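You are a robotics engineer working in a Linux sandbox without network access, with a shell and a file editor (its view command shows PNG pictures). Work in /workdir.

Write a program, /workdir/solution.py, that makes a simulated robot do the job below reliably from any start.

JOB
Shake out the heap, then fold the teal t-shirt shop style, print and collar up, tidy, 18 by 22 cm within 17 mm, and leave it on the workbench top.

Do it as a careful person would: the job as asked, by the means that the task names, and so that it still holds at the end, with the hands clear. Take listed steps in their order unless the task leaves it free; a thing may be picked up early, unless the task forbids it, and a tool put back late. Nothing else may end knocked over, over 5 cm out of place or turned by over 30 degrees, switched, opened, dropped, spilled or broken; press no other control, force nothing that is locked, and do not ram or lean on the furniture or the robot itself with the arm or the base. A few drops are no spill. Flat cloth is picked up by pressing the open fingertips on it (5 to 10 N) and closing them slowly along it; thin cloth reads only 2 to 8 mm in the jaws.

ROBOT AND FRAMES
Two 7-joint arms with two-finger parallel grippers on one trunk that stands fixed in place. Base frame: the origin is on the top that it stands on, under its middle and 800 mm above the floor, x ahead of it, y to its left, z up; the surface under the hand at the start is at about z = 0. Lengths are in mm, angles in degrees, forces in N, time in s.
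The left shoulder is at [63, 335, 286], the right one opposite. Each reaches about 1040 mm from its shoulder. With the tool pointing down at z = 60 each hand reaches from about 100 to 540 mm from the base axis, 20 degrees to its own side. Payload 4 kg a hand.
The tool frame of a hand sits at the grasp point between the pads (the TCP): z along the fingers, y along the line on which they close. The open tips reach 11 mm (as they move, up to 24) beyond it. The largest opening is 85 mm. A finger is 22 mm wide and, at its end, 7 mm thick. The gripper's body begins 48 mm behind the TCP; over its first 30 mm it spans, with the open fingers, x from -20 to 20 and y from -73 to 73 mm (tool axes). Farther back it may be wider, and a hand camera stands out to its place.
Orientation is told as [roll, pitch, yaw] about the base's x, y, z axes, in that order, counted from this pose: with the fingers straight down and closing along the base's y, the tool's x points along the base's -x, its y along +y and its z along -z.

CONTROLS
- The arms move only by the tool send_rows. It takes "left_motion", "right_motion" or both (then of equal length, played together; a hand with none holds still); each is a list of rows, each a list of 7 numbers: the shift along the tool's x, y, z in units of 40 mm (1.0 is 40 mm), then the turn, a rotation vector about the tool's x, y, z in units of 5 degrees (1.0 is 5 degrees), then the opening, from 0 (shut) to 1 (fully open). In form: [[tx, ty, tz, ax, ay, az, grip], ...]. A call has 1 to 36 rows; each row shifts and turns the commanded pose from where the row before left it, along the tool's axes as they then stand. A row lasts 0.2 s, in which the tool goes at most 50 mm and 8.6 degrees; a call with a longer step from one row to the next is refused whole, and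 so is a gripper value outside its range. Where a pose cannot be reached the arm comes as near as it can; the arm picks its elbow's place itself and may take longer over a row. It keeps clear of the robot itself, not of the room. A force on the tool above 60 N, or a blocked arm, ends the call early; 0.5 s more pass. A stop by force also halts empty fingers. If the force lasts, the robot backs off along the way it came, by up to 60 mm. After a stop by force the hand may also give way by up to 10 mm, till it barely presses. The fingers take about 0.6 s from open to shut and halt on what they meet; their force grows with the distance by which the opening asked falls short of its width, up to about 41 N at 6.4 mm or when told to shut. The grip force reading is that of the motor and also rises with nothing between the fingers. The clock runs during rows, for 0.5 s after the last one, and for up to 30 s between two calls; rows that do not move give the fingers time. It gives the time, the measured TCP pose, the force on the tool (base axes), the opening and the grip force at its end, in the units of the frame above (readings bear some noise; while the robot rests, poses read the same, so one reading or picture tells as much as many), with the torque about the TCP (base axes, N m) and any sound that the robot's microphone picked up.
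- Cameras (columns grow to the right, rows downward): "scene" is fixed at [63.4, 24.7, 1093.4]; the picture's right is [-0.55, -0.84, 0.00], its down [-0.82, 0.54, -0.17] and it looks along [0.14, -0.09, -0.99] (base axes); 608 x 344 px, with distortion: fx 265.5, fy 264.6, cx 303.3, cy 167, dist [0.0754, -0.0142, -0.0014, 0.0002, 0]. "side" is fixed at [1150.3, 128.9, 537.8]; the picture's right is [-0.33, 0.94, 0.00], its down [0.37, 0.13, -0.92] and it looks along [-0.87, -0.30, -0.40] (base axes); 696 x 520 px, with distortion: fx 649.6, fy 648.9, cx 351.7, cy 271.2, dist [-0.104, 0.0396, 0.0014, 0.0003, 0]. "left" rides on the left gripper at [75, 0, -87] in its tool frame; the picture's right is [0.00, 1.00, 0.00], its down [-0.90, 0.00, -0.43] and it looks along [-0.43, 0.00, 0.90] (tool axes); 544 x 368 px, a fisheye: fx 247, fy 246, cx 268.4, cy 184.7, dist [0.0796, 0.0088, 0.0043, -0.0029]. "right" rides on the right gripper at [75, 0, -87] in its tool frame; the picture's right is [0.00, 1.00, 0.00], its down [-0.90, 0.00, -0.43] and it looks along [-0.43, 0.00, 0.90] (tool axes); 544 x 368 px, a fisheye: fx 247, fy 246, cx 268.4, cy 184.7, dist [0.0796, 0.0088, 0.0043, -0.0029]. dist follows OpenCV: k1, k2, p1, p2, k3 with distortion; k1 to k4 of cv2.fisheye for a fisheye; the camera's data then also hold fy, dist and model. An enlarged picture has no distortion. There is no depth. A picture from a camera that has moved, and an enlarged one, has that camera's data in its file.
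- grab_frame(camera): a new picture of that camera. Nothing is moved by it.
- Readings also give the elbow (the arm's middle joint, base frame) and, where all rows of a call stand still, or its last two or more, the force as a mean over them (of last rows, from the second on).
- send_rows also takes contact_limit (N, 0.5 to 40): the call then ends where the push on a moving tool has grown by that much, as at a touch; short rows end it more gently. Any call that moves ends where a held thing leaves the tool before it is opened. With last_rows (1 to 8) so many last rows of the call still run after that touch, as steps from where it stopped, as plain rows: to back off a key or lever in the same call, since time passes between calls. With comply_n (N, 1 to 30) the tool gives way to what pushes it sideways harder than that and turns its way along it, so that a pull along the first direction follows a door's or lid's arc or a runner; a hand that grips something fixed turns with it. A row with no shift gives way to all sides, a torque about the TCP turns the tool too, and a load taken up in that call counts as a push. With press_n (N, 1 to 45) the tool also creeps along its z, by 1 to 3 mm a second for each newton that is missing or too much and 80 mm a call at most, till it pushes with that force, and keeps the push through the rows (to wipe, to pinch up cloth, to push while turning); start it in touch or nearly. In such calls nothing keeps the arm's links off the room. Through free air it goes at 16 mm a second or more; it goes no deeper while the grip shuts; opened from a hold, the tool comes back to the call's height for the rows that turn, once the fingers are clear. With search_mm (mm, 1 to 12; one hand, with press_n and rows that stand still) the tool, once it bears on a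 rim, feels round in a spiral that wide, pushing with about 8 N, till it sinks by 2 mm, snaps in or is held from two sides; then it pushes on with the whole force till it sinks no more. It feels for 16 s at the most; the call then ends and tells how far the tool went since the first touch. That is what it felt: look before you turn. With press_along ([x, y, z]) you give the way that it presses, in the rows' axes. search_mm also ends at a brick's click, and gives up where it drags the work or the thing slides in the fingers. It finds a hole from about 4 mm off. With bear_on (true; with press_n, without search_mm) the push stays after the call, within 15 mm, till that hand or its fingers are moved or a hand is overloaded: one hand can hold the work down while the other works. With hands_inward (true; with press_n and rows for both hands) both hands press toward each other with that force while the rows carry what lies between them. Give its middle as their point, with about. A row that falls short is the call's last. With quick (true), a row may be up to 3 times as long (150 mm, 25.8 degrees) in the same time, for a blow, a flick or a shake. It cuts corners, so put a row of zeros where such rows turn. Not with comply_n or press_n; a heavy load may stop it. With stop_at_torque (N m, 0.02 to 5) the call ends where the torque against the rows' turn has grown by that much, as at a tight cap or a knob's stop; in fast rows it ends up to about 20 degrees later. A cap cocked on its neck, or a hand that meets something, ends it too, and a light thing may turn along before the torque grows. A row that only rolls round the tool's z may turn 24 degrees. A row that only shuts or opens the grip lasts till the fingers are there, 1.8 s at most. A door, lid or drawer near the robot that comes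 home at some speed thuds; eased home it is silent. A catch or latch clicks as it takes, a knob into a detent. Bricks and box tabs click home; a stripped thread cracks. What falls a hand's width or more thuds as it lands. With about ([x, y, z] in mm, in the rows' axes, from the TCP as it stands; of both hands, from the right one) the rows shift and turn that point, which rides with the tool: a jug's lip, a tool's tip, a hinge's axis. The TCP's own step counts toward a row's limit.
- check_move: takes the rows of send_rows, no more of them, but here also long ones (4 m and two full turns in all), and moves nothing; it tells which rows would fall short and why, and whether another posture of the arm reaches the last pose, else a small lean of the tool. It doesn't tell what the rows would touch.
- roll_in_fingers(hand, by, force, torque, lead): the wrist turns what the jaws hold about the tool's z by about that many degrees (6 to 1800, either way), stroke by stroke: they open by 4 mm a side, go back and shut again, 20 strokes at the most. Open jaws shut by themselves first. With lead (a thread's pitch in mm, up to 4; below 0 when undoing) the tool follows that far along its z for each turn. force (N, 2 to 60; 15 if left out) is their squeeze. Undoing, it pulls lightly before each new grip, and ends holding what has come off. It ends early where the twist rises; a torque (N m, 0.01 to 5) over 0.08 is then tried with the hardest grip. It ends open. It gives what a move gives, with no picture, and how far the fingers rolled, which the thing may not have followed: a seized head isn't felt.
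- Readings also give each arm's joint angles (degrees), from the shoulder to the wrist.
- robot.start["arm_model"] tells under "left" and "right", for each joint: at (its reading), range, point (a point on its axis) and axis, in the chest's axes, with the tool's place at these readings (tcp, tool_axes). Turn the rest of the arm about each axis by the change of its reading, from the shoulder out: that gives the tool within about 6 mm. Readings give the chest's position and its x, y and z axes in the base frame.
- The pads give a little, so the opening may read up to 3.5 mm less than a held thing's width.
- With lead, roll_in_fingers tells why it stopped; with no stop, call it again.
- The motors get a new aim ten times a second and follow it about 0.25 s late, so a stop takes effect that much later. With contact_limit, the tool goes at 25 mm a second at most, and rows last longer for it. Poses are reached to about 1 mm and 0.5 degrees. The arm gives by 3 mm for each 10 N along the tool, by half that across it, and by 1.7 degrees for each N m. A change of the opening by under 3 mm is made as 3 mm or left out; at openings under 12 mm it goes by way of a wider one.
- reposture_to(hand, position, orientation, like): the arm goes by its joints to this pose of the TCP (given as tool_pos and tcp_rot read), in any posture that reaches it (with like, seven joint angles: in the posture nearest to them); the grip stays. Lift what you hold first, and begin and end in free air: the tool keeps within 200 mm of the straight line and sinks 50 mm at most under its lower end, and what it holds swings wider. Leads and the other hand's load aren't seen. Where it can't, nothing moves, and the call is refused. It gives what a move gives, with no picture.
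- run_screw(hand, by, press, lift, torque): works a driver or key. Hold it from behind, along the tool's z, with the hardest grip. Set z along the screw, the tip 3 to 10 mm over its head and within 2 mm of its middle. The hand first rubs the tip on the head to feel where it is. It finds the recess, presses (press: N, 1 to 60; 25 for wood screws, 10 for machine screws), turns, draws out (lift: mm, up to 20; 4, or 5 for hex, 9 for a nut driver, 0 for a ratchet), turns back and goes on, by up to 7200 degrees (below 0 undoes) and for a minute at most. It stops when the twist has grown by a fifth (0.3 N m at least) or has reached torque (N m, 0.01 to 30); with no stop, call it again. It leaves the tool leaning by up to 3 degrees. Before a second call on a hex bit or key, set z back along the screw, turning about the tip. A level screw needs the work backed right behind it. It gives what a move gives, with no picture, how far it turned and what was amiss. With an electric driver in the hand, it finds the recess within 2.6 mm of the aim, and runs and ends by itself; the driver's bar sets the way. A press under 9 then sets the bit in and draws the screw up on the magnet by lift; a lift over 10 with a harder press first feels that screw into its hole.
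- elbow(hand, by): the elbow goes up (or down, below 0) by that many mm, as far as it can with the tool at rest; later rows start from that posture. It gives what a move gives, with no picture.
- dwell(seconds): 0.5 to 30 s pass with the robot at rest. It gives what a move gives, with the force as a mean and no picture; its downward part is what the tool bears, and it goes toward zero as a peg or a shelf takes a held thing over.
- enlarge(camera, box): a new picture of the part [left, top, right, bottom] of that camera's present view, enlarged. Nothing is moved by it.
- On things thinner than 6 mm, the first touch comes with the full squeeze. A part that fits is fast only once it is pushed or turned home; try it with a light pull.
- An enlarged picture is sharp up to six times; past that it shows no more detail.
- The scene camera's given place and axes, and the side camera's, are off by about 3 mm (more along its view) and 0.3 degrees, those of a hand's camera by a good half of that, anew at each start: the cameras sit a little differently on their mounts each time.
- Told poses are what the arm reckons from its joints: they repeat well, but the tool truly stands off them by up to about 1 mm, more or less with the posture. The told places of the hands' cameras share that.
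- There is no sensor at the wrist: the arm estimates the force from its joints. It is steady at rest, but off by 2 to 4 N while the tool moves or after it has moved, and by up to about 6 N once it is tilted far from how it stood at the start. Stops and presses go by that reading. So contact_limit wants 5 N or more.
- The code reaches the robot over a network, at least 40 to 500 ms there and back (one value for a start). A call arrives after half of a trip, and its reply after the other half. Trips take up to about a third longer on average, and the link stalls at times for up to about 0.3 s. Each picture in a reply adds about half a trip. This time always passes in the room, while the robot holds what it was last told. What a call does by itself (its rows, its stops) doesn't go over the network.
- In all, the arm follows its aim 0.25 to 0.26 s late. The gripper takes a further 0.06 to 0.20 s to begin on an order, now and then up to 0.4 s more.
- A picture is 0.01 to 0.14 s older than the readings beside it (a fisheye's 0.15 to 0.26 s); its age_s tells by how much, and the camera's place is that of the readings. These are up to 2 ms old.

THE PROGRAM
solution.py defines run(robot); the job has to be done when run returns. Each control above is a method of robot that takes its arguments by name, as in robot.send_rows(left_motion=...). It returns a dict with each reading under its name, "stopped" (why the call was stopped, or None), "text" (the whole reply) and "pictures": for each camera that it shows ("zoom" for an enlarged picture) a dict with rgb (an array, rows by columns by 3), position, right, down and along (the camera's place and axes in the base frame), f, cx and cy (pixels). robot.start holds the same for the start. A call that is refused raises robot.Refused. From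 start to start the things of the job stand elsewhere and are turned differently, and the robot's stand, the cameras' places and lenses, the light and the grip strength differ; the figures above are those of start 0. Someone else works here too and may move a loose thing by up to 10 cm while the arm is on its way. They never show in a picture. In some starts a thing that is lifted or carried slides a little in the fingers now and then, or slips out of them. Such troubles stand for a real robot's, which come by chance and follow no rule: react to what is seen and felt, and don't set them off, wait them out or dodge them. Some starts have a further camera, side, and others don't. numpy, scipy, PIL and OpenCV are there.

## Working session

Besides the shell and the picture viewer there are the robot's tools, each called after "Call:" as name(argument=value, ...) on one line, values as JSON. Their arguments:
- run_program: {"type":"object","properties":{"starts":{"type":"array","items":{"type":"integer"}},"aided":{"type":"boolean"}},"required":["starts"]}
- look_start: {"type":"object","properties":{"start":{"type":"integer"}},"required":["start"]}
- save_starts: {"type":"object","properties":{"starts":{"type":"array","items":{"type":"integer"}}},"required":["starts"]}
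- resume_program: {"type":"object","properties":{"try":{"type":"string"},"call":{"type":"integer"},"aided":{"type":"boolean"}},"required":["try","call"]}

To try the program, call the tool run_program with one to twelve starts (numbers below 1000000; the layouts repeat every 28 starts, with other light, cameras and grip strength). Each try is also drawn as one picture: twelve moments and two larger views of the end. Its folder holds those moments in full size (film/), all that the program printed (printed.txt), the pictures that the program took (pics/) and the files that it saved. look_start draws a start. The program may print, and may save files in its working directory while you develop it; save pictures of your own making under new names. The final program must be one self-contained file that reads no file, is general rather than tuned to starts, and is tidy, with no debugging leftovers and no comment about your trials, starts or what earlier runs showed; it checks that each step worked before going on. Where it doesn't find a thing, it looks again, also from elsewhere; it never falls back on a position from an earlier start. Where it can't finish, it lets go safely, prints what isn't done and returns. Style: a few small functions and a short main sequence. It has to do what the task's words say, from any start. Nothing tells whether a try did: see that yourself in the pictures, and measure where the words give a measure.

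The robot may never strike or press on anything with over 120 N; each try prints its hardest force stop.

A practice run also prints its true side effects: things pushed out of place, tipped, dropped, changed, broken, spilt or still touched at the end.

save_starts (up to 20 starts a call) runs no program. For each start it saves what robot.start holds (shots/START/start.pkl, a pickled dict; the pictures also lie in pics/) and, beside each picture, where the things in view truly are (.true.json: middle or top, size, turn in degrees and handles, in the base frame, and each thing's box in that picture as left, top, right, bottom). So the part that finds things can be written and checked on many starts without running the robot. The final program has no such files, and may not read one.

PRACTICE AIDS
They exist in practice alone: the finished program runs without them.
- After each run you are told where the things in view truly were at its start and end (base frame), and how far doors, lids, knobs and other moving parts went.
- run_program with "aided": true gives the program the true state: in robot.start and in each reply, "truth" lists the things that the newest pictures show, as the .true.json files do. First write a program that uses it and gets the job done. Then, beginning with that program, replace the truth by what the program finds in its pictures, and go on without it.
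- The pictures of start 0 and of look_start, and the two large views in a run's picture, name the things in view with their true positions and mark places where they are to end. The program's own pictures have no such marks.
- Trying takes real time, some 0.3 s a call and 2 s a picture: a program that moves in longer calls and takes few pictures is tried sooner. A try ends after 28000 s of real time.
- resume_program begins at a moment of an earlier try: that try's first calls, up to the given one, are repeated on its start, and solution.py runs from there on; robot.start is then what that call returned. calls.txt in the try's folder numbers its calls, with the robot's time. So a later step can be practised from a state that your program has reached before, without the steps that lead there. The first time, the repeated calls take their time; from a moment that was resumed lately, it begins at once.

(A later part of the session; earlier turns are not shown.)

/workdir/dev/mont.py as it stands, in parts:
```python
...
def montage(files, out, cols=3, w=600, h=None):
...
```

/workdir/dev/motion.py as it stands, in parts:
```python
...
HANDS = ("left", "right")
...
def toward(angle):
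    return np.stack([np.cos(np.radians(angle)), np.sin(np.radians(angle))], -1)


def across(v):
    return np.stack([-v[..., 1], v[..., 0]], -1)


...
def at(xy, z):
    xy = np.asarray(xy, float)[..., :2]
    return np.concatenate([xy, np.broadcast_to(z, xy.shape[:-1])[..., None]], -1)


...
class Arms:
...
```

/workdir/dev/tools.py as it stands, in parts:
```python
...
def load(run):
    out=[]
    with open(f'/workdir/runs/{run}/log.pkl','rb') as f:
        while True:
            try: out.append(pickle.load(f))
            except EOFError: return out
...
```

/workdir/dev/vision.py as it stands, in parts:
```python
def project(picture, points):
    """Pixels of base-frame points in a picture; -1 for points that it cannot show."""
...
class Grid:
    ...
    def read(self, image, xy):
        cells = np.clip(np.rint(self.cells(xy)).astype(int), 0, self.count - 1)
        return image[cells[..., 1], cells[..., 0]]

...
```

```bash
cd /workdir && cat dev/vision.py && cat dev/log.py && cat dev/e3.py && cat dev/tools.py dev/t2.py
```

```text
def project(picture, points):
    """Pixels of base-frame points in a picture; -1 for points that it cannot show."""
    local = (points - picture["position"]) @ np.array([picture["right"], picture["down"], picture["along"]]).T
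    depth = np.maximum(local[..., 2], 1e-6)
    x, y = local[..., 0] / depth, local[..., 1] / depth
    r2 = x * x + y * y
    k = picture.get("dist")
    if picture.get("model") == "fisheye":
        angle = np.arctan(np.sqrt(r2))
        scale = angle * np.polyval([*k[3::-1], 1], angle ** 2) / np.sqrt(r2 + 1e-12)
        x, y = x * scale, y * scale
    elif k is not None:
        scale = np.polyval([k[4], k[1], k[0], 1], r2)
        x, y = (x * scale + 2 * k[2] * x * y + k[3] * (r2 + 2 * x * x),
                y * scale + k[2] * (r2 + 2 * y * y) + 2 * k[3] * x * y)
    pixels = np.stack([picture["cx"] + picture["f"] * x, picture["cy"] + picture.get("fy", picture["f"]) * y], -1)
    return np.where((r2 < 3.0)[..., None], pixels, -1)


class Grid:
    """A square of the bench plane as an image: columns along x, rows along y."""

    def __init__(self, middle, size, cell):
        self.origin, self.cell, self.count = np.asarray(middle[:2], float) - size / 2, cell, int(size / cell)
        self.xy = self.place(np.stack(np.meshgrid(np.arange(self.count), np.arange(self.count)), -1))

    def place(self, cells):
        return self.origin + cells * self.cell

    def cells(self, xy):
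        return (np.asarray(xy)[..., :2] - self.origin) / self.cell

    def read(self, image, xy):
        cells = np.clip(np.rint(self.cells(xy)).astype(int), 0, self.count - 1)
        return image[cells[..., 1], cells[..., 0]]

    def warp(self, picture, image, height=0.0):
        pixels = project(picture, at(self.xy, height)).astype(np.float32)
        return cv2.remap(image, pixels, None, cv2.INTER_LINEAR)


def grow(mask, cells):
    """Dilates a mask, or erodes it where cells is below zero."""
    disc = cv2.getStructuringElement(cv2.MORPH_ELLIPSE, (2 * abs(cells) + 1,) * 2)
    return (cv2.dilate if cells > 0 else cv2.erode)(mask.astype(np.uint8), disc) > 0


def largest_part(mask):
    """The largest connected part of a mask, with its holes filled."""
    contours = cv2.findContours(mask.astype(np.uint8), cv2.RETR_EXTERNAL, cv2.CHAIN_APPROX_NONE)[0]
    part = np.zeros(mask.shape, np.uint8)
    if contours:
        cv2.drawContours(part, [max(contours, key=cv2.contourArea)], -1, 1, -1)
    return part > 0


def is_teal(rgb):
    red, green, blue = np.moveaxis(rgb.astype(np.float32), -1, 0)
    return (green - red > 0.12 * (green + red) + 4) & (np.abs(green - blue) < 0.14 * (green + blue) + 2)


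def clear_pixels(picture, bodies):
    """Where a picture shows the room, not the robot (given as spheres) or the lens's rim."""
    rows, columns = picture["rgb"].shape[:2]
    clear = np.zeros((rows, columns), np.uint8)
    clear[2:-2, 2:-2] = 1
    depths = (bodies[:, :3] - picture["position"]) @ picture["along"]
    for (column, row), depth, radius in zip(project(picture, bodies[:, :3]), depths, bodies[:, 3]):
        if depth > 130 and (column, row) != (-1, -1):
            cv2.circle(clear, (int(column), int(row)), int(picture["f"] * radius / depth), 0, -1)
    if picture.get("model") == "fisheye":
        row, column = np.mgrid[:rows, :columns]
        right, down = (column - picture["cx"]) / picture["f"], (row - picture["cy"]) / picture["f"]
        fingers = (down > 0.1) & ((np.abs(right) > 0.28) | (down > 0.52))
        clear[fingers | (np.hypot(right, down) > 1.15)] = 0
    return clear


class View:
    """Some pictures of the same moment, and the robot's body as it stood then."""

    def __init__(self, pictures, bodies):
        self.pictures = [(p, clear_pixels(p, bodies)) for p in pictures]

    def layers(self, grid, height=0.0):
        for picture, clear in self.pictures:
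            yield grid.warp(picture, picture["rgb"], height), grid.warp(picture, clear, height) > 0


class Bench:
    """The map of bare bench top, grown from pictures."""

    def __init__(self):
        self.grid = Grid((200, 0), 2400, 6)
        self.free = np.zeros((self.grid.count,) * 2, bool)
        self.room = np.full(self.free.shape, -100.0)

    def find_cloth(self, view):
        """The middle of the largest teal patch, or None."""
        teal = np.any([is_teal(rgb) for rgb, _ in view.layers(self.grid, 20)], 0)
        patch = largest_part(grow(grow(teal, -2), 2))
        return self.grid.xy[patch].mean(0) if patch.sum() * self.grid.cell ** 2 > 8000 else None

    def add(self, view, cloth_middle):
        near = norm(self.grid.xy - cloth_middle) < 330
        for rgb, seen in view.layers(self.grid):
            teal = is_teal(rgb) & near
            colour = np.log(cv2.GaussianBlur(rgb.astype(np.float32), (0, 0), 0.8) + 8)
            light, tint = colour.mean(-1), colour - colour.mean(-1, keepdims=True)
            slope = np.hypot(*(cv2.Sobel(light, -1, *d) for d in ((1, 0), (0, 1)))) / 8
            smooth = grow(seen, -2) & (slope < 0.025) & ~teal
            seeds = smooth & (self.free | grow(largest_part(teal), 10))
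            if seeds.sum() < 150:
                continue
            alike = (norm(tint - np.median(tint[seeds], 0)) < 0.08) & (np.abs(light - np.median(light[seeds])) < 0.42)
            bare = grow(grow(smooth & alike, -2), 2)
            labels = cv2.connectedComponents(bare.astype(np.uint8), connectivity=4)[1]
            rooted = np.bincount(labels[seeds & bare], minlength=labels.max() + 1) > 40
            self.free |= grow(rooted[labels], 1) | (grow(teal, 3) & grow(self.free | rooted[labels], 25))
        self.free = grow(grow(self.free, 3), -3)
        inside, outside = (cv2.distanceTransform(m.astype(np.uint8), cv2.DIST_L2, 5) for m in (self.free, ~self.free))
        self.room = (inside - outside) * self.grid.cell


import pickle, time
class Logged:
    def __init__(s, robot):
        s.r = robot; s.start = robot.start; s.Refused = robot.Refused; s.t0 = time.time(); s.n = 0
        s.f = open('log.pkl', 'wb'); pickle.dump(('start', {}, dict(robot.start)), s.f); s.txt = open('log.txt', 'w')
    def say(s, *a): print(*a, file=s.txt, flush=True)
    def __getattr__(s, name):
        def call(**kw):
            try:
                r = getattr(s.r, name)(**kw)
            except s.Refused as e:
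                s.say('REFUSED', name, e); raise
            s.n += 1
            pickle.dump((name, kw, dict(r)), s.f); s.f.flush()
            line = f"#{s.n} {name} t={r.get('time_s')} real={time.time()-s.t0:.0f} " + ' '.join(f'{k}={len(v) if "motion" in k else v}' for k, v in kw.items())
            if r.get('stopped'): line += f" STOP={r['stopped']}"
            for h in ('left', 'right'):
                if h + '_tool_pos' in r and (h + '_motion' in kw or kw.get('hand') == h):
                    line += f"\n     {h[0]} p={r[h+'_tool_pos']} r={r[h+'_tcp_rot']} F={r[h+'_force']} w={r[h+'_gripper_width']} g={r[h+'_grip_force']} q={[round(x) for x in r[h+'_joint angles']]}"
            extra = [l for l in r.get('text', '').split('\n') if not l.startswith(('left_', 'right_', 'chest', 'time_s')) and 'joints allow' not in l]
            if extra and name not in ('grab_frame', 'enlarge'): line += '\n     ' + ' | '.join(extra)[:300]
            if name in ('grab_frame', 'enlarge'):
                for t in r.get('truth', []):
                    if 'shirt' in t['name']: line += f"\n     own={[[int(x) for x in c] for c in t['own_corners']]} neck={t['neck']} open={t['lies_open']} top={t['top_z']}"
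            s.say(line)
            return r
        return call
def shirt_truth(r):
    for t in r.get('truth', []):
        if 'shirt' in t['name']: return t
def short(w): return 13 * (w / 85) ** 1.8
def zoom(robot, P, rad, cam='scene'):
    p = robot.start['pictures'][cam]
    d = np.array(P, float) - p['position']; z = d @ p['along']
    u, v = p['cx'] + p['f'] * (d @ p['right']) / z, p['cy'] + p['f'] * (d @ p['down']) / z
    r = p['f'] * rad / z; H, W = p['rgb'].shape[:2]
    return shirt_truth(robot.enlarge(camera=cam, box=[max(0, u - 1.5*r), max(0, v - r), min(W, u + 1.5*r), min(H, v + r)]))
def pinch(a, spots, w=44):
    ways = {}
    for h, (xy, closing) in spots.items():
        yaw = a.jaw_yaw(h, xy, closing)
        leans = np.arange(-30, 31, 2.5)[:, None] * toward(yaw)
        lean = leans[np.argmin(arm_points(a.shoulder[h], at(xy, 0), leans)[2] * 10 + norm(leans))]
        ways[h] = [a.reach(h, at(xy, 120), yaw, lean, w), pose(at(xy, 14), yaw, lean, w)]
    a.follow(ways)
    for h, wy in ways.items():
        low = wy[-1].copy(); low[2] = -14
        a.follow({h: [low]}, step=5, contact_limit=6)
    ways = {}
    for h in spots:
        p = a.now(h); ways[h] = []
        for ww in np.linspace(w, 0, 6)[1:]:
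            q = p.copy(); q[2] += short(w) - short(ww) + 0.02 * len(ways[h]) - 1; q[6] = ww; ways[h].append(q)
        ways[h].append(q + [0, 0, 0.1, 0, 0, 0, 0])
    a.follow(ways)
def shake(a, hands, d=70, n=3):
    rows = {}
    for h in hands:
        v = a.frame(h)[1].T @ np.array([0, 0, -d]) / 40
        rows[h] = [[*map(float, v), 0, 0, 0, 0], [*map(float, -v), 0, 0, 0, 0]] * n
    a.send(rows, quick=True)
def stretch_lay(robot, a, mid, line, n, H):
    """line: from right hand to left hand"""
    p = {h: a.now(h) for h in HANDS}
    d = norm(p['left'][:2] - p['right'][:2]); turn = wrap(heading(line) - heading(p['left'][:2] - p['right'][:2]))
    sg = {'left': 1, 'right': -1}
    S = mid - n * H * 0.5
    yaw = {h: p[h][3] + turn for h in HANDS}
    a.follow({h: [a.reach(h, p[h][:3] + [0, 0, 150]), a.reach(h, at(S + sg[h] * line * d * 0.46, H + 40), yaw[h])] for h in HANDS})
    a.follow({h: [pose(at(S + sg[h] * line * 290, H + 40), yaw[h], a.now(h)[4:6])] for h in HANDS}, step=8, contact_limit=5)
    d = norm(a.now('left')[:2] - a.now('right')[:2]); robot.say('stretched', d)
    robot.grab_frame(camera='side')
    d -= 16
    a.follow({h: [a.reach(h, at(S + sg[h] * line * d / 2, H + 80))] for h in HANDS})
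    shake(a, HANDS, 50, 2)
    robot.grab_frame(camera='side')
    a.follow({h: [a.reach(h, at(S + sg[h] * line * d / 2 - n * 60, H + 20)), a.reach(h, at(S + sg[h] * line * d / 2 + n * 60, H * 0.55)), a.reach(h, at(S + sg[h] * line * d / 2 + n * H * 0.7, 70)), a.reach(h, at(S + sg[h] * line * d / 2 + n * H, 8))] for h in HANDS}, step=35)
    robot.grab_frame(camera='side')
    a.follow({h: [a.now(h) + [0, 0, 1, 0, 0, 0, 40], a.now(h) + [0, 0, 2, 0, 0, 0, 40], a.now(h) + [0, 0, 3, 0, 0, 0, 40], a.reach(h, a.now(h)[:3] + [0, 0, 120], opening=40), a.reach(h, PARK[h], opening=40)] for h in HANDS})
PARK = {'left': [430, 250, 250], 'right': [350, -620, 250]}
U = toward(135); V = toward(225)
def run(robot):
    robot = Logged(robot); a = Arms(robot)
    t = shirt_truth(robot.start)
    c = np.array(t['centre']); oc = np.array(t['own_corners'])
    k = {(549, -244): 0, (582, -325): 1, (586, -296): 2, (614, -310): 3, (580, -326): 4, (513, -303): 5, (586, -309): 6}[(int(c[0]), int(c[1]))]
    if k == 1:
        for w in (85, 70, 55, 40, 25, 0):
            a.follow({'left': [a.reach('left', [250, 50, 30], 130, opening=w), a.reach('left', [250, 50, -short(w) + 6], 130, opening=w)]})
            a.follow({'left': [a.reach('left', [250, 50, -25], 130)]}, step=3, contact_limit=6)
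    i = 2 if k % 2 == 0 else 3
    P = oc[i][:2]; d = unit(c[:2] - P)
    a.follow({'left': [a.reach('left', PARK['left'], 160)], 'right': [a.reach('right', [480, -300, 220], 170)]})
    pinch(a, {'right': (P + d * 15, d)})
    S = np.array([500., -370])
    a.follow({'right': [a.reach('right', a.now('right')[:3] + [0, 0, 250]), a.reach('right', at(S + U * 80, 600))]})
    shake(a, ['right'])
    a.follow({'right': [a.reach('right', at(S, 490)), a.reach('right', at(S + U * 130, 300)), a.reach('right', at(S + U * 470, 15))]})
    a.follow({'right': [a.now('right') + [0, 0, z, 0, 0, 0, 40] for z in (1, 2, 3, 120)] + [a.reach('right', PARK['right'], opening=40)]})
    t = zoom(robot, [330, -180, 0], 300); oc = np.array(t['own_corners'])[:, :2]
    j = np.argmax(norm(oc - oc[i])); line = unit(oc[i] - oc[j])
    pinch(a, {'left': (oc[i] - line * 12, line), 'right': (oc[j] + line * 15, line)})
    stretch_lay(robot, a, np.array([340., -150]), U, V if k < 3 else -V, 300)
    t = zoom(robot, [330, -180, 0], 300); oc = np.array(t['own_corners'])[:, :2]
    robot.grab_frame(camera='side')
    rest = [m for m in range(4) if m not in (i, j)]
    m = rest[np.argmax([abs((oc[m] - oc[i]) @ V) for m in rest])]
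    keep = i if (i < 2) != (m < 2) else j
    l, r = (keep, m) if keep == i else (m, keep)
    cen = oc.mean(0)
    robot.say('pair', l, r)
    pinch(a, {h: (oc[q] + unit(cen - oc[q]) * 15, unit(cen - oc[q])) for h, q in (('left', l), ('right', r))})
    stretch_lay(robot, a, np.array([330., -160]), U, V, 400)
    t = zoom(robot, [330, -180, 0], 300)
    robot.grab_frame(camera='side')
import pickle, sys, glob, json, os
sys.path.insert(0,'/workdir/dev')
from mont import montage
import numpy as np, cv2
np.set_printoptions(precision=1, suppress=True, linewidth=170)
def load(run):
    out=[]
    with open(f'/workdir/runs/{run}/log.pkl','rb') as f:
        while True:
            try: out.append(pickle.load(f))
            except EOFError: return out
def pics(run, kind=None):
    return [(i,c,p,r) for i,(n,k,r) in enumerate(load(run)) for c,p in r.get('pictures',{}).items() if kind in (None,c)]
from tools import *
import time
exec(open('dev/motion.py').read()+open('dev/vision.py').read()+open('dev/log.py').read())
class R: pass
ims=[]
for s in [0,1,2,3,4,6,7,8,9,12,14,16,17,19,22,23,25,26,27,29]:
    r=R(); r.start=pickle.load(open(f'shots/{s}/start.pkl','rb')); a=Arms(r)
    t0=time.time()
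    v=View([r.start['pictures'][c] for c in ('scene','left','right')],a.bodies())
    b=Bench(); c=b.find_cloth(View([r.start['pictures']['scene']],a.bodies())); b.add(v,c)
    T=[t for f in glob.glob(f'shots/{s}/pics/*.true.json') for t in json.load(open(f))['things']]
    print(s,c-[t for t in T if 'shirt' in t['name']][0]['centre'][:2],round(time.time()-t0,2),end='; ')
    im=next(v.layers(b.grid))[0][...,::-1].copy()
    cs=cv2.findContours(b.free.astype(np.uint8),cv2.RETR_LIST,cv2.CHAIN_APPROX_NONE)[0]
    im[b.free]=(im[b.free]*[0.6,1,0.6]).astype(np.uint8)
    cv2.drawContours(im,cs,-1,(0,0,255),1)
    im=im[30:370,60:320][::-1].copy(); cv2.putText(im,str(s),(5,25),0,0.8,(0,255,255),2); ims.append(im)
montage(ims,'v/a.png',7,260)
```

View /workdir/runs/005_start0/film.png

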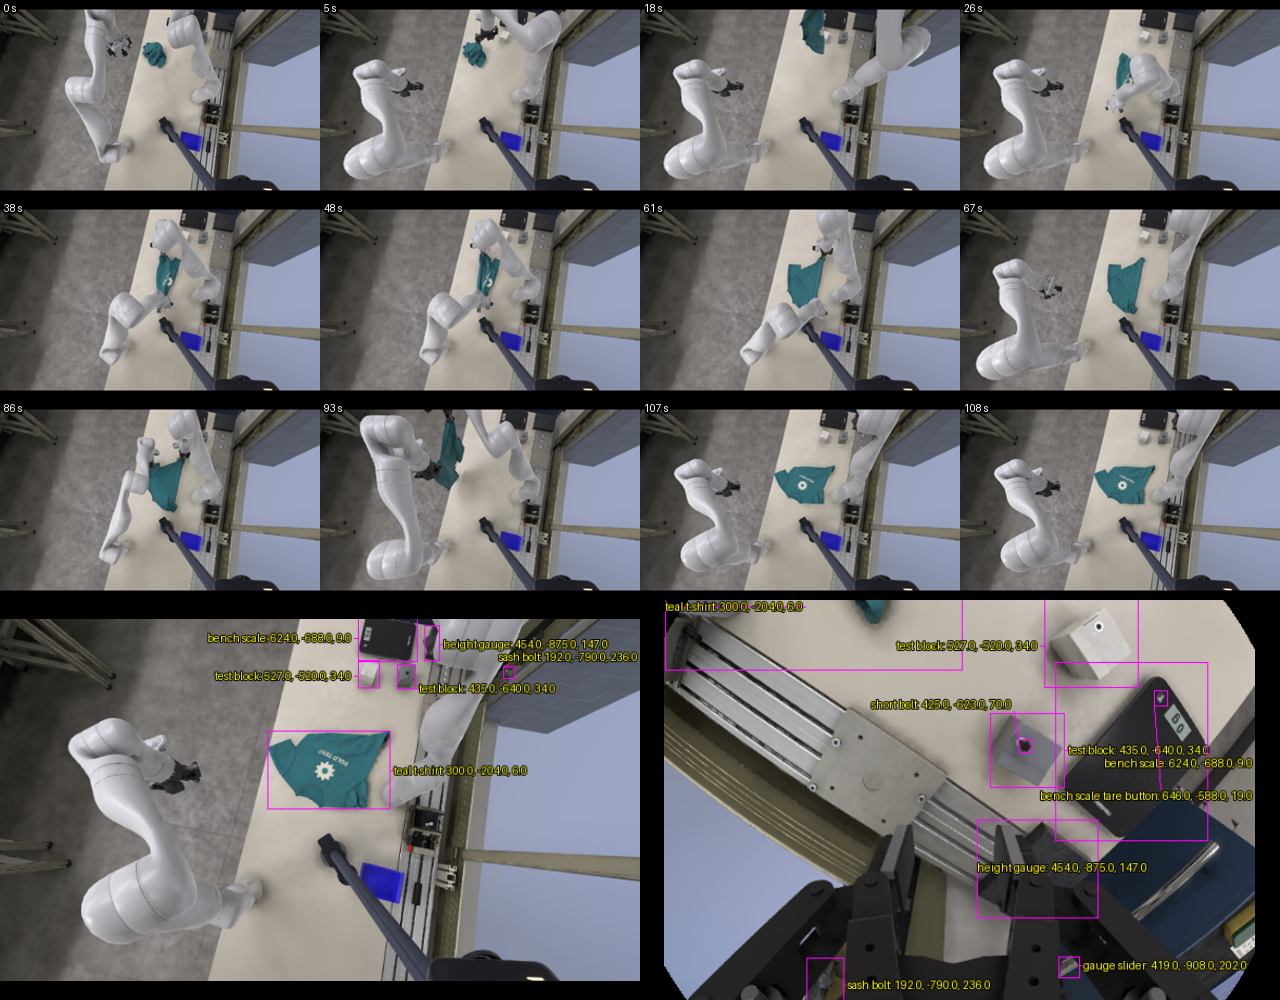

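```bash
cd /workdir && ls runs/005_start0 runs/005_start0/pics runs/005_start0/film; cat shots/0/pics/000_scene.true.json | python3 -c "
import json,sys
d=json.load(sys.stdin)
for t in d['things']: print(json.dumps(t)[:900])"
```

```text
runs/005_start0:
calls.txt
film
film.png
log.pkl
log.txt
pics
printed.txt
solution.py

runs/005_start0/film:
00_0s.png
01_5s.png
02_18s.png
03_26s.png
04_38s.png
05_48s.png
06_61s.png
07_67s.png
08_86s.png
09_93s.png
10_107s.png
11_108s.png

runs/005_start0/pics:
000_left.json
000_left.png
000_right.json
000_right.png
000_scene.json
000_scene.png
000_side.json
000_side.png
014_zoom.json
014_zoom.png
024_side.json
024_side.png
027_side.json
027_side.png
030_side.json
030_side.png
032_zoom.json
032_zoom.png
034_side.json
034_side.png
044_side.json
044_side.png
047_side.json
047_side.png
050_side.json
050_side.png
052_zoom.json
052_zoom.png
054_side.json
054_side.png
{"name": "workbench top", "top": [11.0, -46.0, 0.0], "size": [1960.0, 720.0], "yaw": 135.0}
{"name": "teal t-shirt", "centre": [549.0, -244.0, 32.0], "corners": [[452.0, -295.0, 2.0], [671.0, -249.0, 3.0], [651.0, -196.0, 4.0], [426.0, -209.0, 8.0]], "top_z": 111.0, "own_corners": [[594.0, -179.0, 1.0], [555.0, -241.0, 1.0], [440.0, -222.0, 1.0], [643.0, -248.0, 1.0]], "lies_open": 0.21, "neck": [479.0, -296.0, 5.0], "box": [271, 62, 316, 111]}
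{"name": "test block", "centre": [527.0, -520.0, 34.0], "size": [62.0, 56.0, 67.0], "yaw": 123.0, "tilt": 0, "foot_top_z": [0.0, 67.0]}
{"name": "short bolt", "centre": [425.0, -623.0, 70.0], "size": [11.0, 13.0, 30.0], "yaw": 143.0, "tilt": 0, "foot_top_z": [55.0, 85.0]}
{"name": "bench scale tare button", "centre": [646.0, -588.0, 19.0], "handles": [[646.0, -588.0, 21.0]], "moves": "slides", "axis": [0.0, 0.0, -1.0], "now": -0.0, "shut_open": [0.0, 2.0]}
{"name": "test block", "centre": [435.0, -640.0, 34.0], "size": [62.0, 56.0, 67.0], "yaw": 143.0, "tilt": 0, "foot_top_z": [0.0, 67.0], "box": [382, 43, 394, 66]}
{"name": "bench scale", "centre": [624.0, -688.0, 9.0], "size": [170.0, 220.0, 18.0], "yaw": 135.0, "tilt": 0, "foot_top_z": [0.0, 18.0], "box": [363, 0, 395, 40]}
```

```bash
cd /workdir && rm -f v/a.png && python3 dev/mont.py v/a.png 3 520 runs/005_start0/pics/*zoom.png runs/005_start3/pics/*zoom.png runs/005_start5/pics/*zoom.png runs/005_start13/pics/*zoom.png; cat dev/mont.py; python3 - <<'E'
import pickle
d=pickle.load(open('shots/0/start.pkl','rb'))
for h in ('left','right'):
    m=d['arm_model'][h]
    for k,v in m.items(): print(h,k,v)
E
```

```text
import sys, cv2, numpy as np
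def montage(files, out, cols=3, w=600, h=None):
    ims=[cv2.imread(f) if isinstance(f,str) else f for f in files]
    ims=[cv2.resize(i,(w,int(i.shape[0]*w/i.shape[1])),interpolation=cv2.INTER_AREA if i.shape[1]>w else cv2.INTER_CUBIC) for i in ims]
    rows=[]
    for a in range(0,len(ims),cols):
        r=ims[a:a+cols]; H=max(i.shape[0] for i in r)
        r=[cv2.copyMakeBorder(i,0,H-i.shape[0],0,0,0) for i in r]
        while len(r)<cols: r.append(np.zeros((H,w,3),np.uint8))
        rows.append(np.hstack(r))
    cv2.imwrite(out,np.vstack(rows))
if __name__=='__main__':
    montage(sys.argv[4:],sys.argv[1],int(sys.argv[2]),int(sys.argv[3]))
left at [33.09, 42.11, -6.42, 47.53, 4.37, 90.54, 142.16]
left range [[-175.0, 175.0], [-126.0, 126.0], [-175.0, 175.0], [2.0, 145.0], [-175.0, 175.0], [-117.0, 117.0], [-175.0, 175.0]]
left point [[60.0, 330.0, -128.3], [62.9, 334.5, 0.0], [184.6, 262.8, 156.1], [298.9, 180.8, 312.7], [459.6, 47.9, 315.1], [543.2, -17.2, 316.1], [543.2, -17.1, 148.7]]
left axis [[0.0, 0.0, -1.0], [0.546, 0.8378, 0.0], [0.5618, -0.3661, 0.7419], [0.6121, 0.7872, -0.075], [0.7899, -0.6132, 0.0095], [0.6132, 0.7899, 0.0012], [0.0007, 0.0009, -1.0]]
left slides [False, False, False, False, False, False, False]
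left tcp [543.3, -17.0, 6.6]
left tool_axes [[-1.0, -0.0002, -0.0007], [-0.0002, 1.0, 0.0009], [0.0007, 0.0009, -1.0]]
right at [28.14, 34.84, 65.17, 85.35, -31.76, 80.03, -141.47]
right range [[-175.0, 175.0], [-126.0, 126.0], [-175.0, 175.0], [2.0, 145.0], [-175.0, 175.0], [-117.0, 117.0], [-175.0, 175.0]]
right point [[60.0, -330.0, -128.3], [62.5, -334.7, 0.0], [171.5, -283.7, 172.7], [280.4, -222.4, 342.1], [443.9, -345.7, 302.8], [525.6, -410.6, 284.5], [525.8, -410.5, 117.1]]
right axis [[0.0, 0.0, 1.0], [-0.4717, 0.8818, 0.0], [-0.5037, -0.2695, -0.8208], [0.4587, 0.7216, -0.5185], [-0.7704, 0.6137, 0.1726], [0.6231, 0.7822, 0.0001], [-0.0004, 0.0003, 1.0]]
right slides [False, False, False, False, False, False, False]
right tcp [525.9, -410.5, -25.0]
right tool_axes [[-1.0, 0.0002, -0.0004], [0.0002, 1.0, -0.0003], [0.0004, -0.0003, -1.0]]
```

View /workdir/v/a.png

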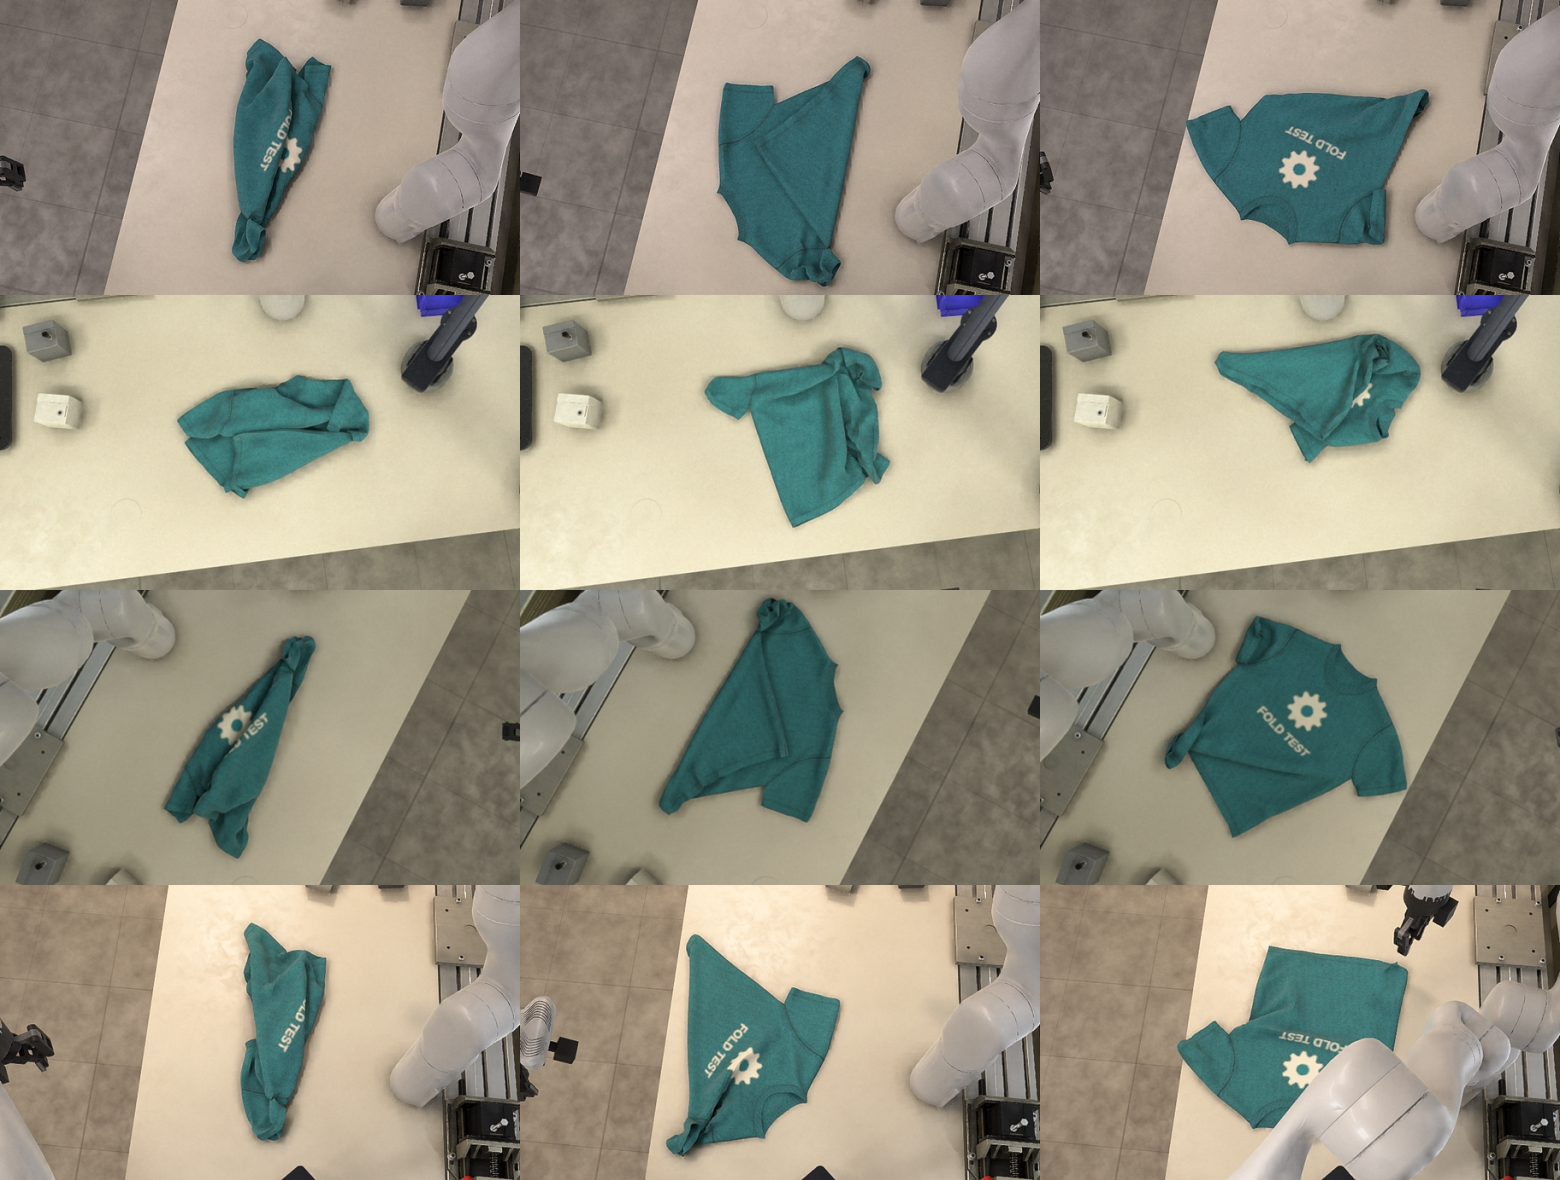

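```bash
cd /workdir && cat > dev/t3.py <<'E'
from tools import *
exec(open('dev/motion.py').read()+open('dev/vision.py').read()+open('dev/log.py').read())
class R: pass
def bench_frame(s):
    T=[t for f in glob.glob(f'shots/{s}/pics/*.true.json') for t in json.load(open(f))['things']]
    b=[t for t in T if t['name']=='workbench top'][0]; sh=[t for t in T if 'shirt' in t['name']][0]
    o=np.array(b['top'][:2]); U=toward(b['yaw'])
    if (np.array(sh['centre'][:2])-o)@U>0: U=-U
    return o,U,across(U),T
if __name__=='__main__':
  ims=[]
  for s in [0,4,1,2,6,9,17,16]:
    r=R(); r.start=pickle.load(open(f'shots/{s}/start.pkl','rb')); a=Arms(r)
    o,U,V,T=bench_frame(s)
    u,v=np.meshgrid(np.arange(-1000,1000,2.5),np.arange(450,-450,-2.5))
    P=at(o+u[...,None]*U+v[...,None]*V,0)
    p=r.start['pictures']['scene']
    im=cv2.remap(p['rgb'],project(p,P).astype(np.float32),None,cv2.INTER_CUBIC)[...,::-1].copy()
    f=lambda xy:(int(((xy-o)@U+1000)/2.5),int((450-(xy-o)@V)/2.5))
    for h,c in zip(HANDS,((0,0,255),(255,0,0))):
        for rad in (280,700): cv2.circle(im,f(a.shoulder[h][:2]),int(rad/2.5),c,1)
    cv2.putText(im,str(s),(5,25),0,0.8,(0,255,255),2); ims.append(im)
  montage(ims,'v/a.png',2,800)
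E
rm -f v/a.png; python3 dev/t3.py
```

```text
(no output)
```

View /workdir/v/a.png

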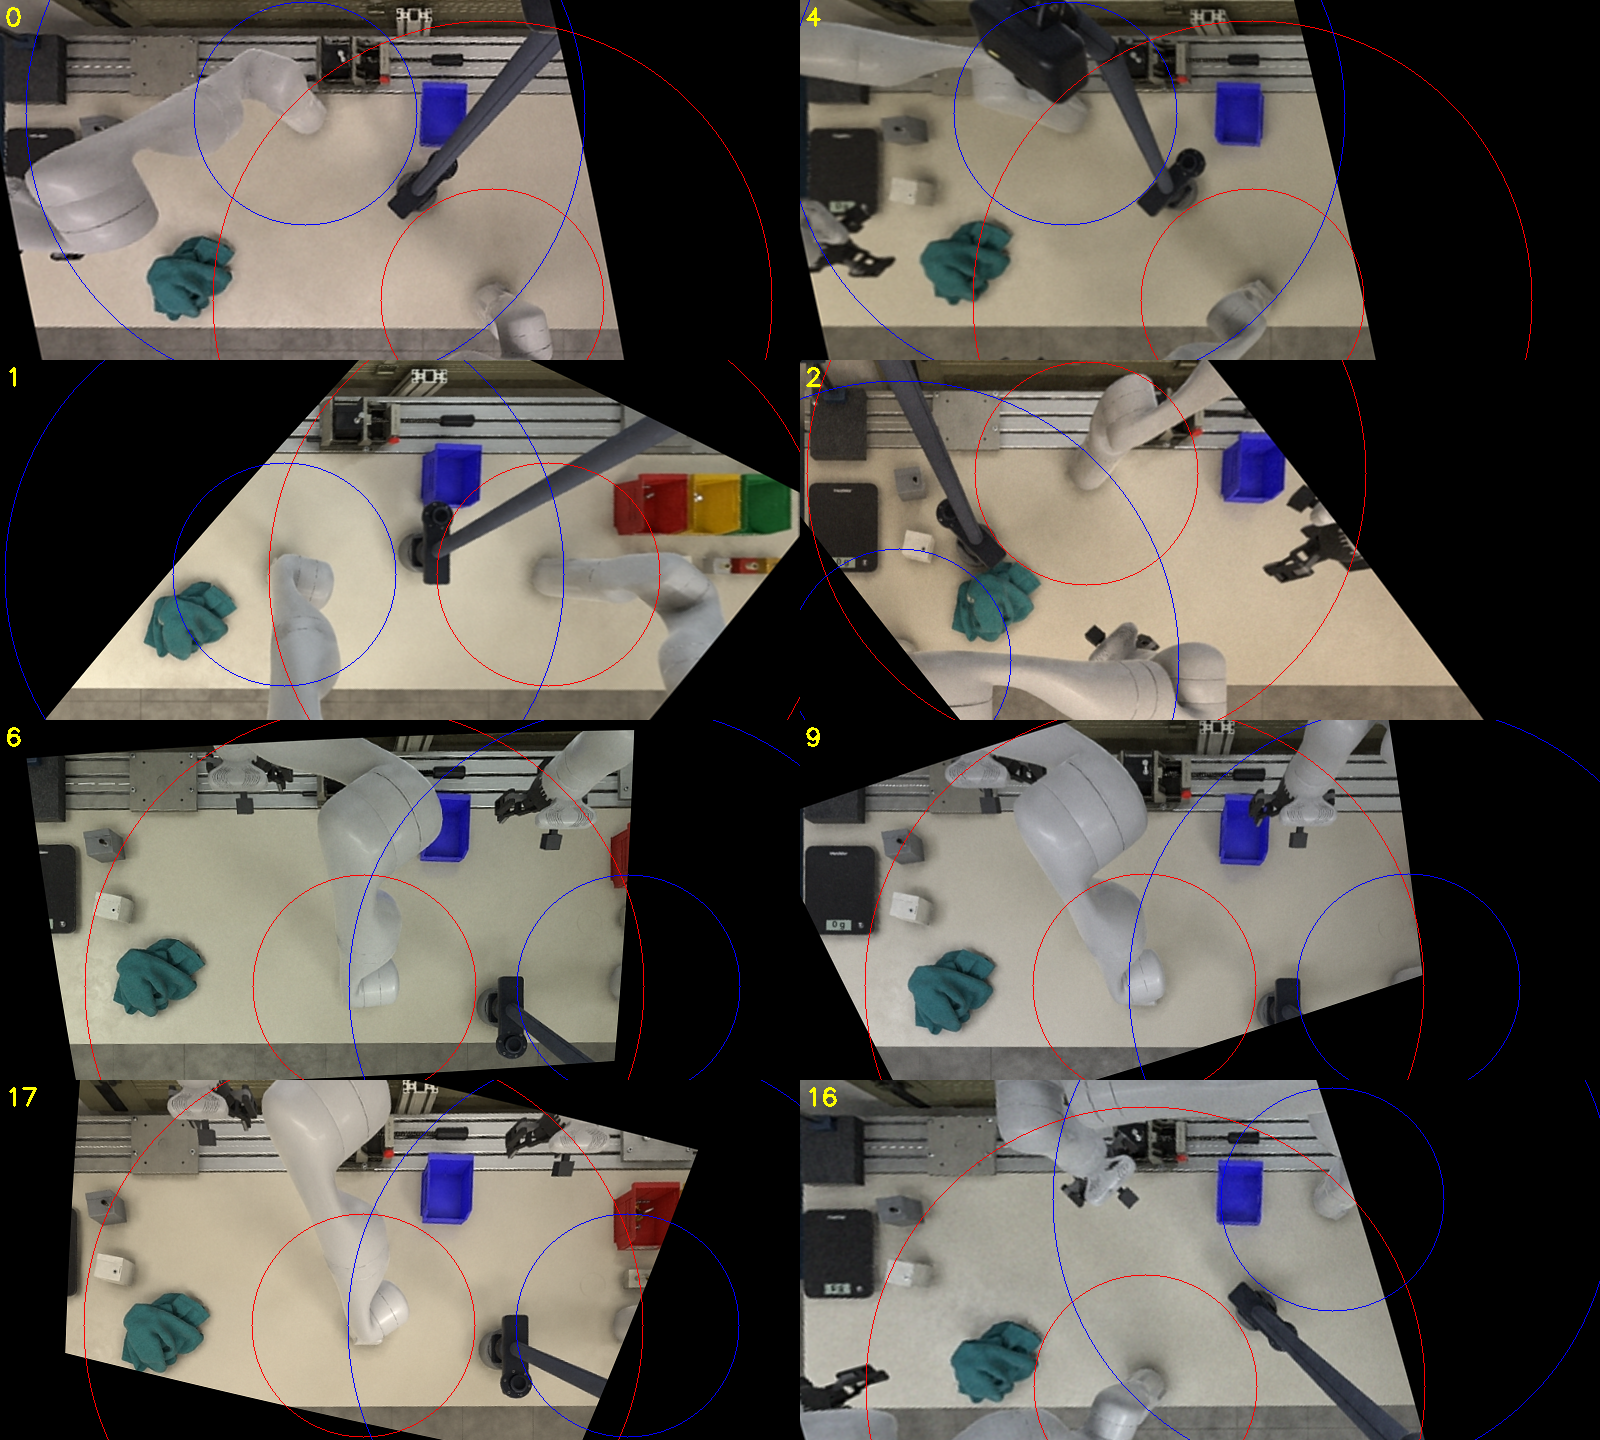

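```bash
cd /workdir && sed -n 1,200p runs/005_start0/log.txt | cut -c1-210 | sed -n 1,14p; echo ...; grep -n -A3 "^#3[5-9]\|^#4[0-3]" runs/005_start0/log.txt | cut -c1-230 | head -40; grep -h "STOP=" runs/005*/log.txt | sed 's/.*STOP=//' | cut -c1-100 | sed 's/[0-9.]\+/N/g' | sort | uniq -c
```

```text
#1 send_rows t=5.3 real=8 left_motion=23 right_motion=23
     l p=[429.3, 250.6, 274.2] r=[0.2, 0.2, 160.0] F=[-2.1, -0.5, 0.0] w=85.2 g=0.1 q=[34, 12, 27, 101, -6, 69, 15]
     r p=[479.8, -300.3, 245.0] r=[0.0, 0.0, 170.2] F=[1.4, -2.3, 0.4] w=85.2 g=0.1 q=[22, 19, 24, 96, -8, 66, -5]
#2 send_rows t=9.1 real=15 right_motion=15
     r p=[455.1, -225.4, 37.7] r=[-0.2, -0.2, -101.6] F=[-0.1, -0.8, 1.7] w=43.7 g=0.1 q=[16, 37, 1, 113, -1, 30, 65]
#3 send_rows t=10.9 real=25 right_motion=6 contact_limit=6 STOP=stopped in row 5 (right hand): the force on the tool changed by as much as was asked; the commanded pose now lies on the row's line, as far along 
     r p=[456.2, -223.7, 26.6] r=[0.0, -0.2, -101.7] F=[-0.8, -1.5, 2.9] w=43.7 g=0.1 q=[16, 39, 1, 113, -1, 28, 64]
     stopped in row 5 (right hand): the force on the tool changed by as much as was asked; the commanded pose now lies on the row's line, as far along as the tool got
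#4 send_rows t=14.1 real=50 right_motion=6
     r p=[455.3, -224.6, 29.4] r=[0.2, 0.3, -101.6] F=[0.1, -1.5, 1.0] w=3.1 g=32.8 q=[15, 38, 1, 114, -1, 28, 65]
#5 send_rows t=18.0 real=77 right_motion=15
     r p=[434.3, -312.1, 622.9] r=[21.6, 5.0, -100.5] F=[0.8, 0.5, 1.9] w=3.1 g=32.6 q=[7, 2, 5, 47, 0, 108, 76]
#6 send_rows t=21.1 real=96 right_motion=6 quick=True
     r p=[435.2, -312.3, 621.7] r=[21.9, 5.2, -100.5] F=[0.6, -1.1, 1.2] w=3.1 g=32.4 q=[7, 2, 4, 48, 0, 107, 76]
...
94:#35 send_rows t=101.5 real=630 left_motion=22 right_motion=22
95-     l p=[90.2, -202.0, 30.3] r=[0.0, 0.3, 171.5] F=[-1.1, 1.3, 3.2] w=2.8 g=35.4 q=[101, 50, 24, 88, -24, 47, -59]
96-     r p=[294.5, -404.0, 33.1] r=[-9.5, 1.6, -98.4] F=[0.8, 0.8, 7.8] w=5.6 g=5.7 q=[2, 34, 27, 135, -31, 28, 132]
97:#36 grab_frame t=None real=634 camera=side
98-     own=[[295, -399, 18], [365, -285, 2], [486, -11, 10], [91, -202, 7]] neck=[227.0, -35.0, 2.0] open=0.69 top=30.0
99:#37 send_rows t=106.7 real=654 left_motion=20 right_motion=20
100-     l p=[428.6, 251.6, 273.6] r=[-0.3, 0.0, 171.6] F=[-1.8, 1.3, 0.1] w=40.0 g=0.0 q=[51, 14, 48, 101, -11, 70, 9]
101-     r p=[350.5, -620.2, 272.5] r=[-0.2, 0.1, -98.4] F=[1.2, -0.5, -0.1] w=40.3 g=0.2 q=[-10, 20, 48, 95, -15, 72, 143]
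102:#38 enlarge t=None real=655 camera=scene box=[np.float64(203.75414428970896), np.float64(63.149966483317314), np.float64(414.3710020630051), np.float64(203.5612049988481)]
103-     own=[[267, -455, 5], [367, -285, 2], [486, -11, 10], [94, -197, 9]] neck=[226.0, -39.0, 2.0] open=0.71 top=37.0
104:#39 grab_frame t=None real=656 camera=side
105-     own=[[267, -455, 5], [367, -285, 2], [486, -11, 10], [94, -197, 9]] neck=[226.0, -39.0, 2.0] open=0.71 top=37.0
     23 stopped in row N (left hand): the force on the tool changed by as much as was asked; the commanded p
      2 stopped in row N (right hand): the arm was blocked (upper arm on something outside); the commanded 
      1 stopped in row N (right hand): the force on the tool changed by as much as was asked; the commanded
     24 stopped in row N (right hand): the force on the tool changed by as much as was asked; the commanded 
```

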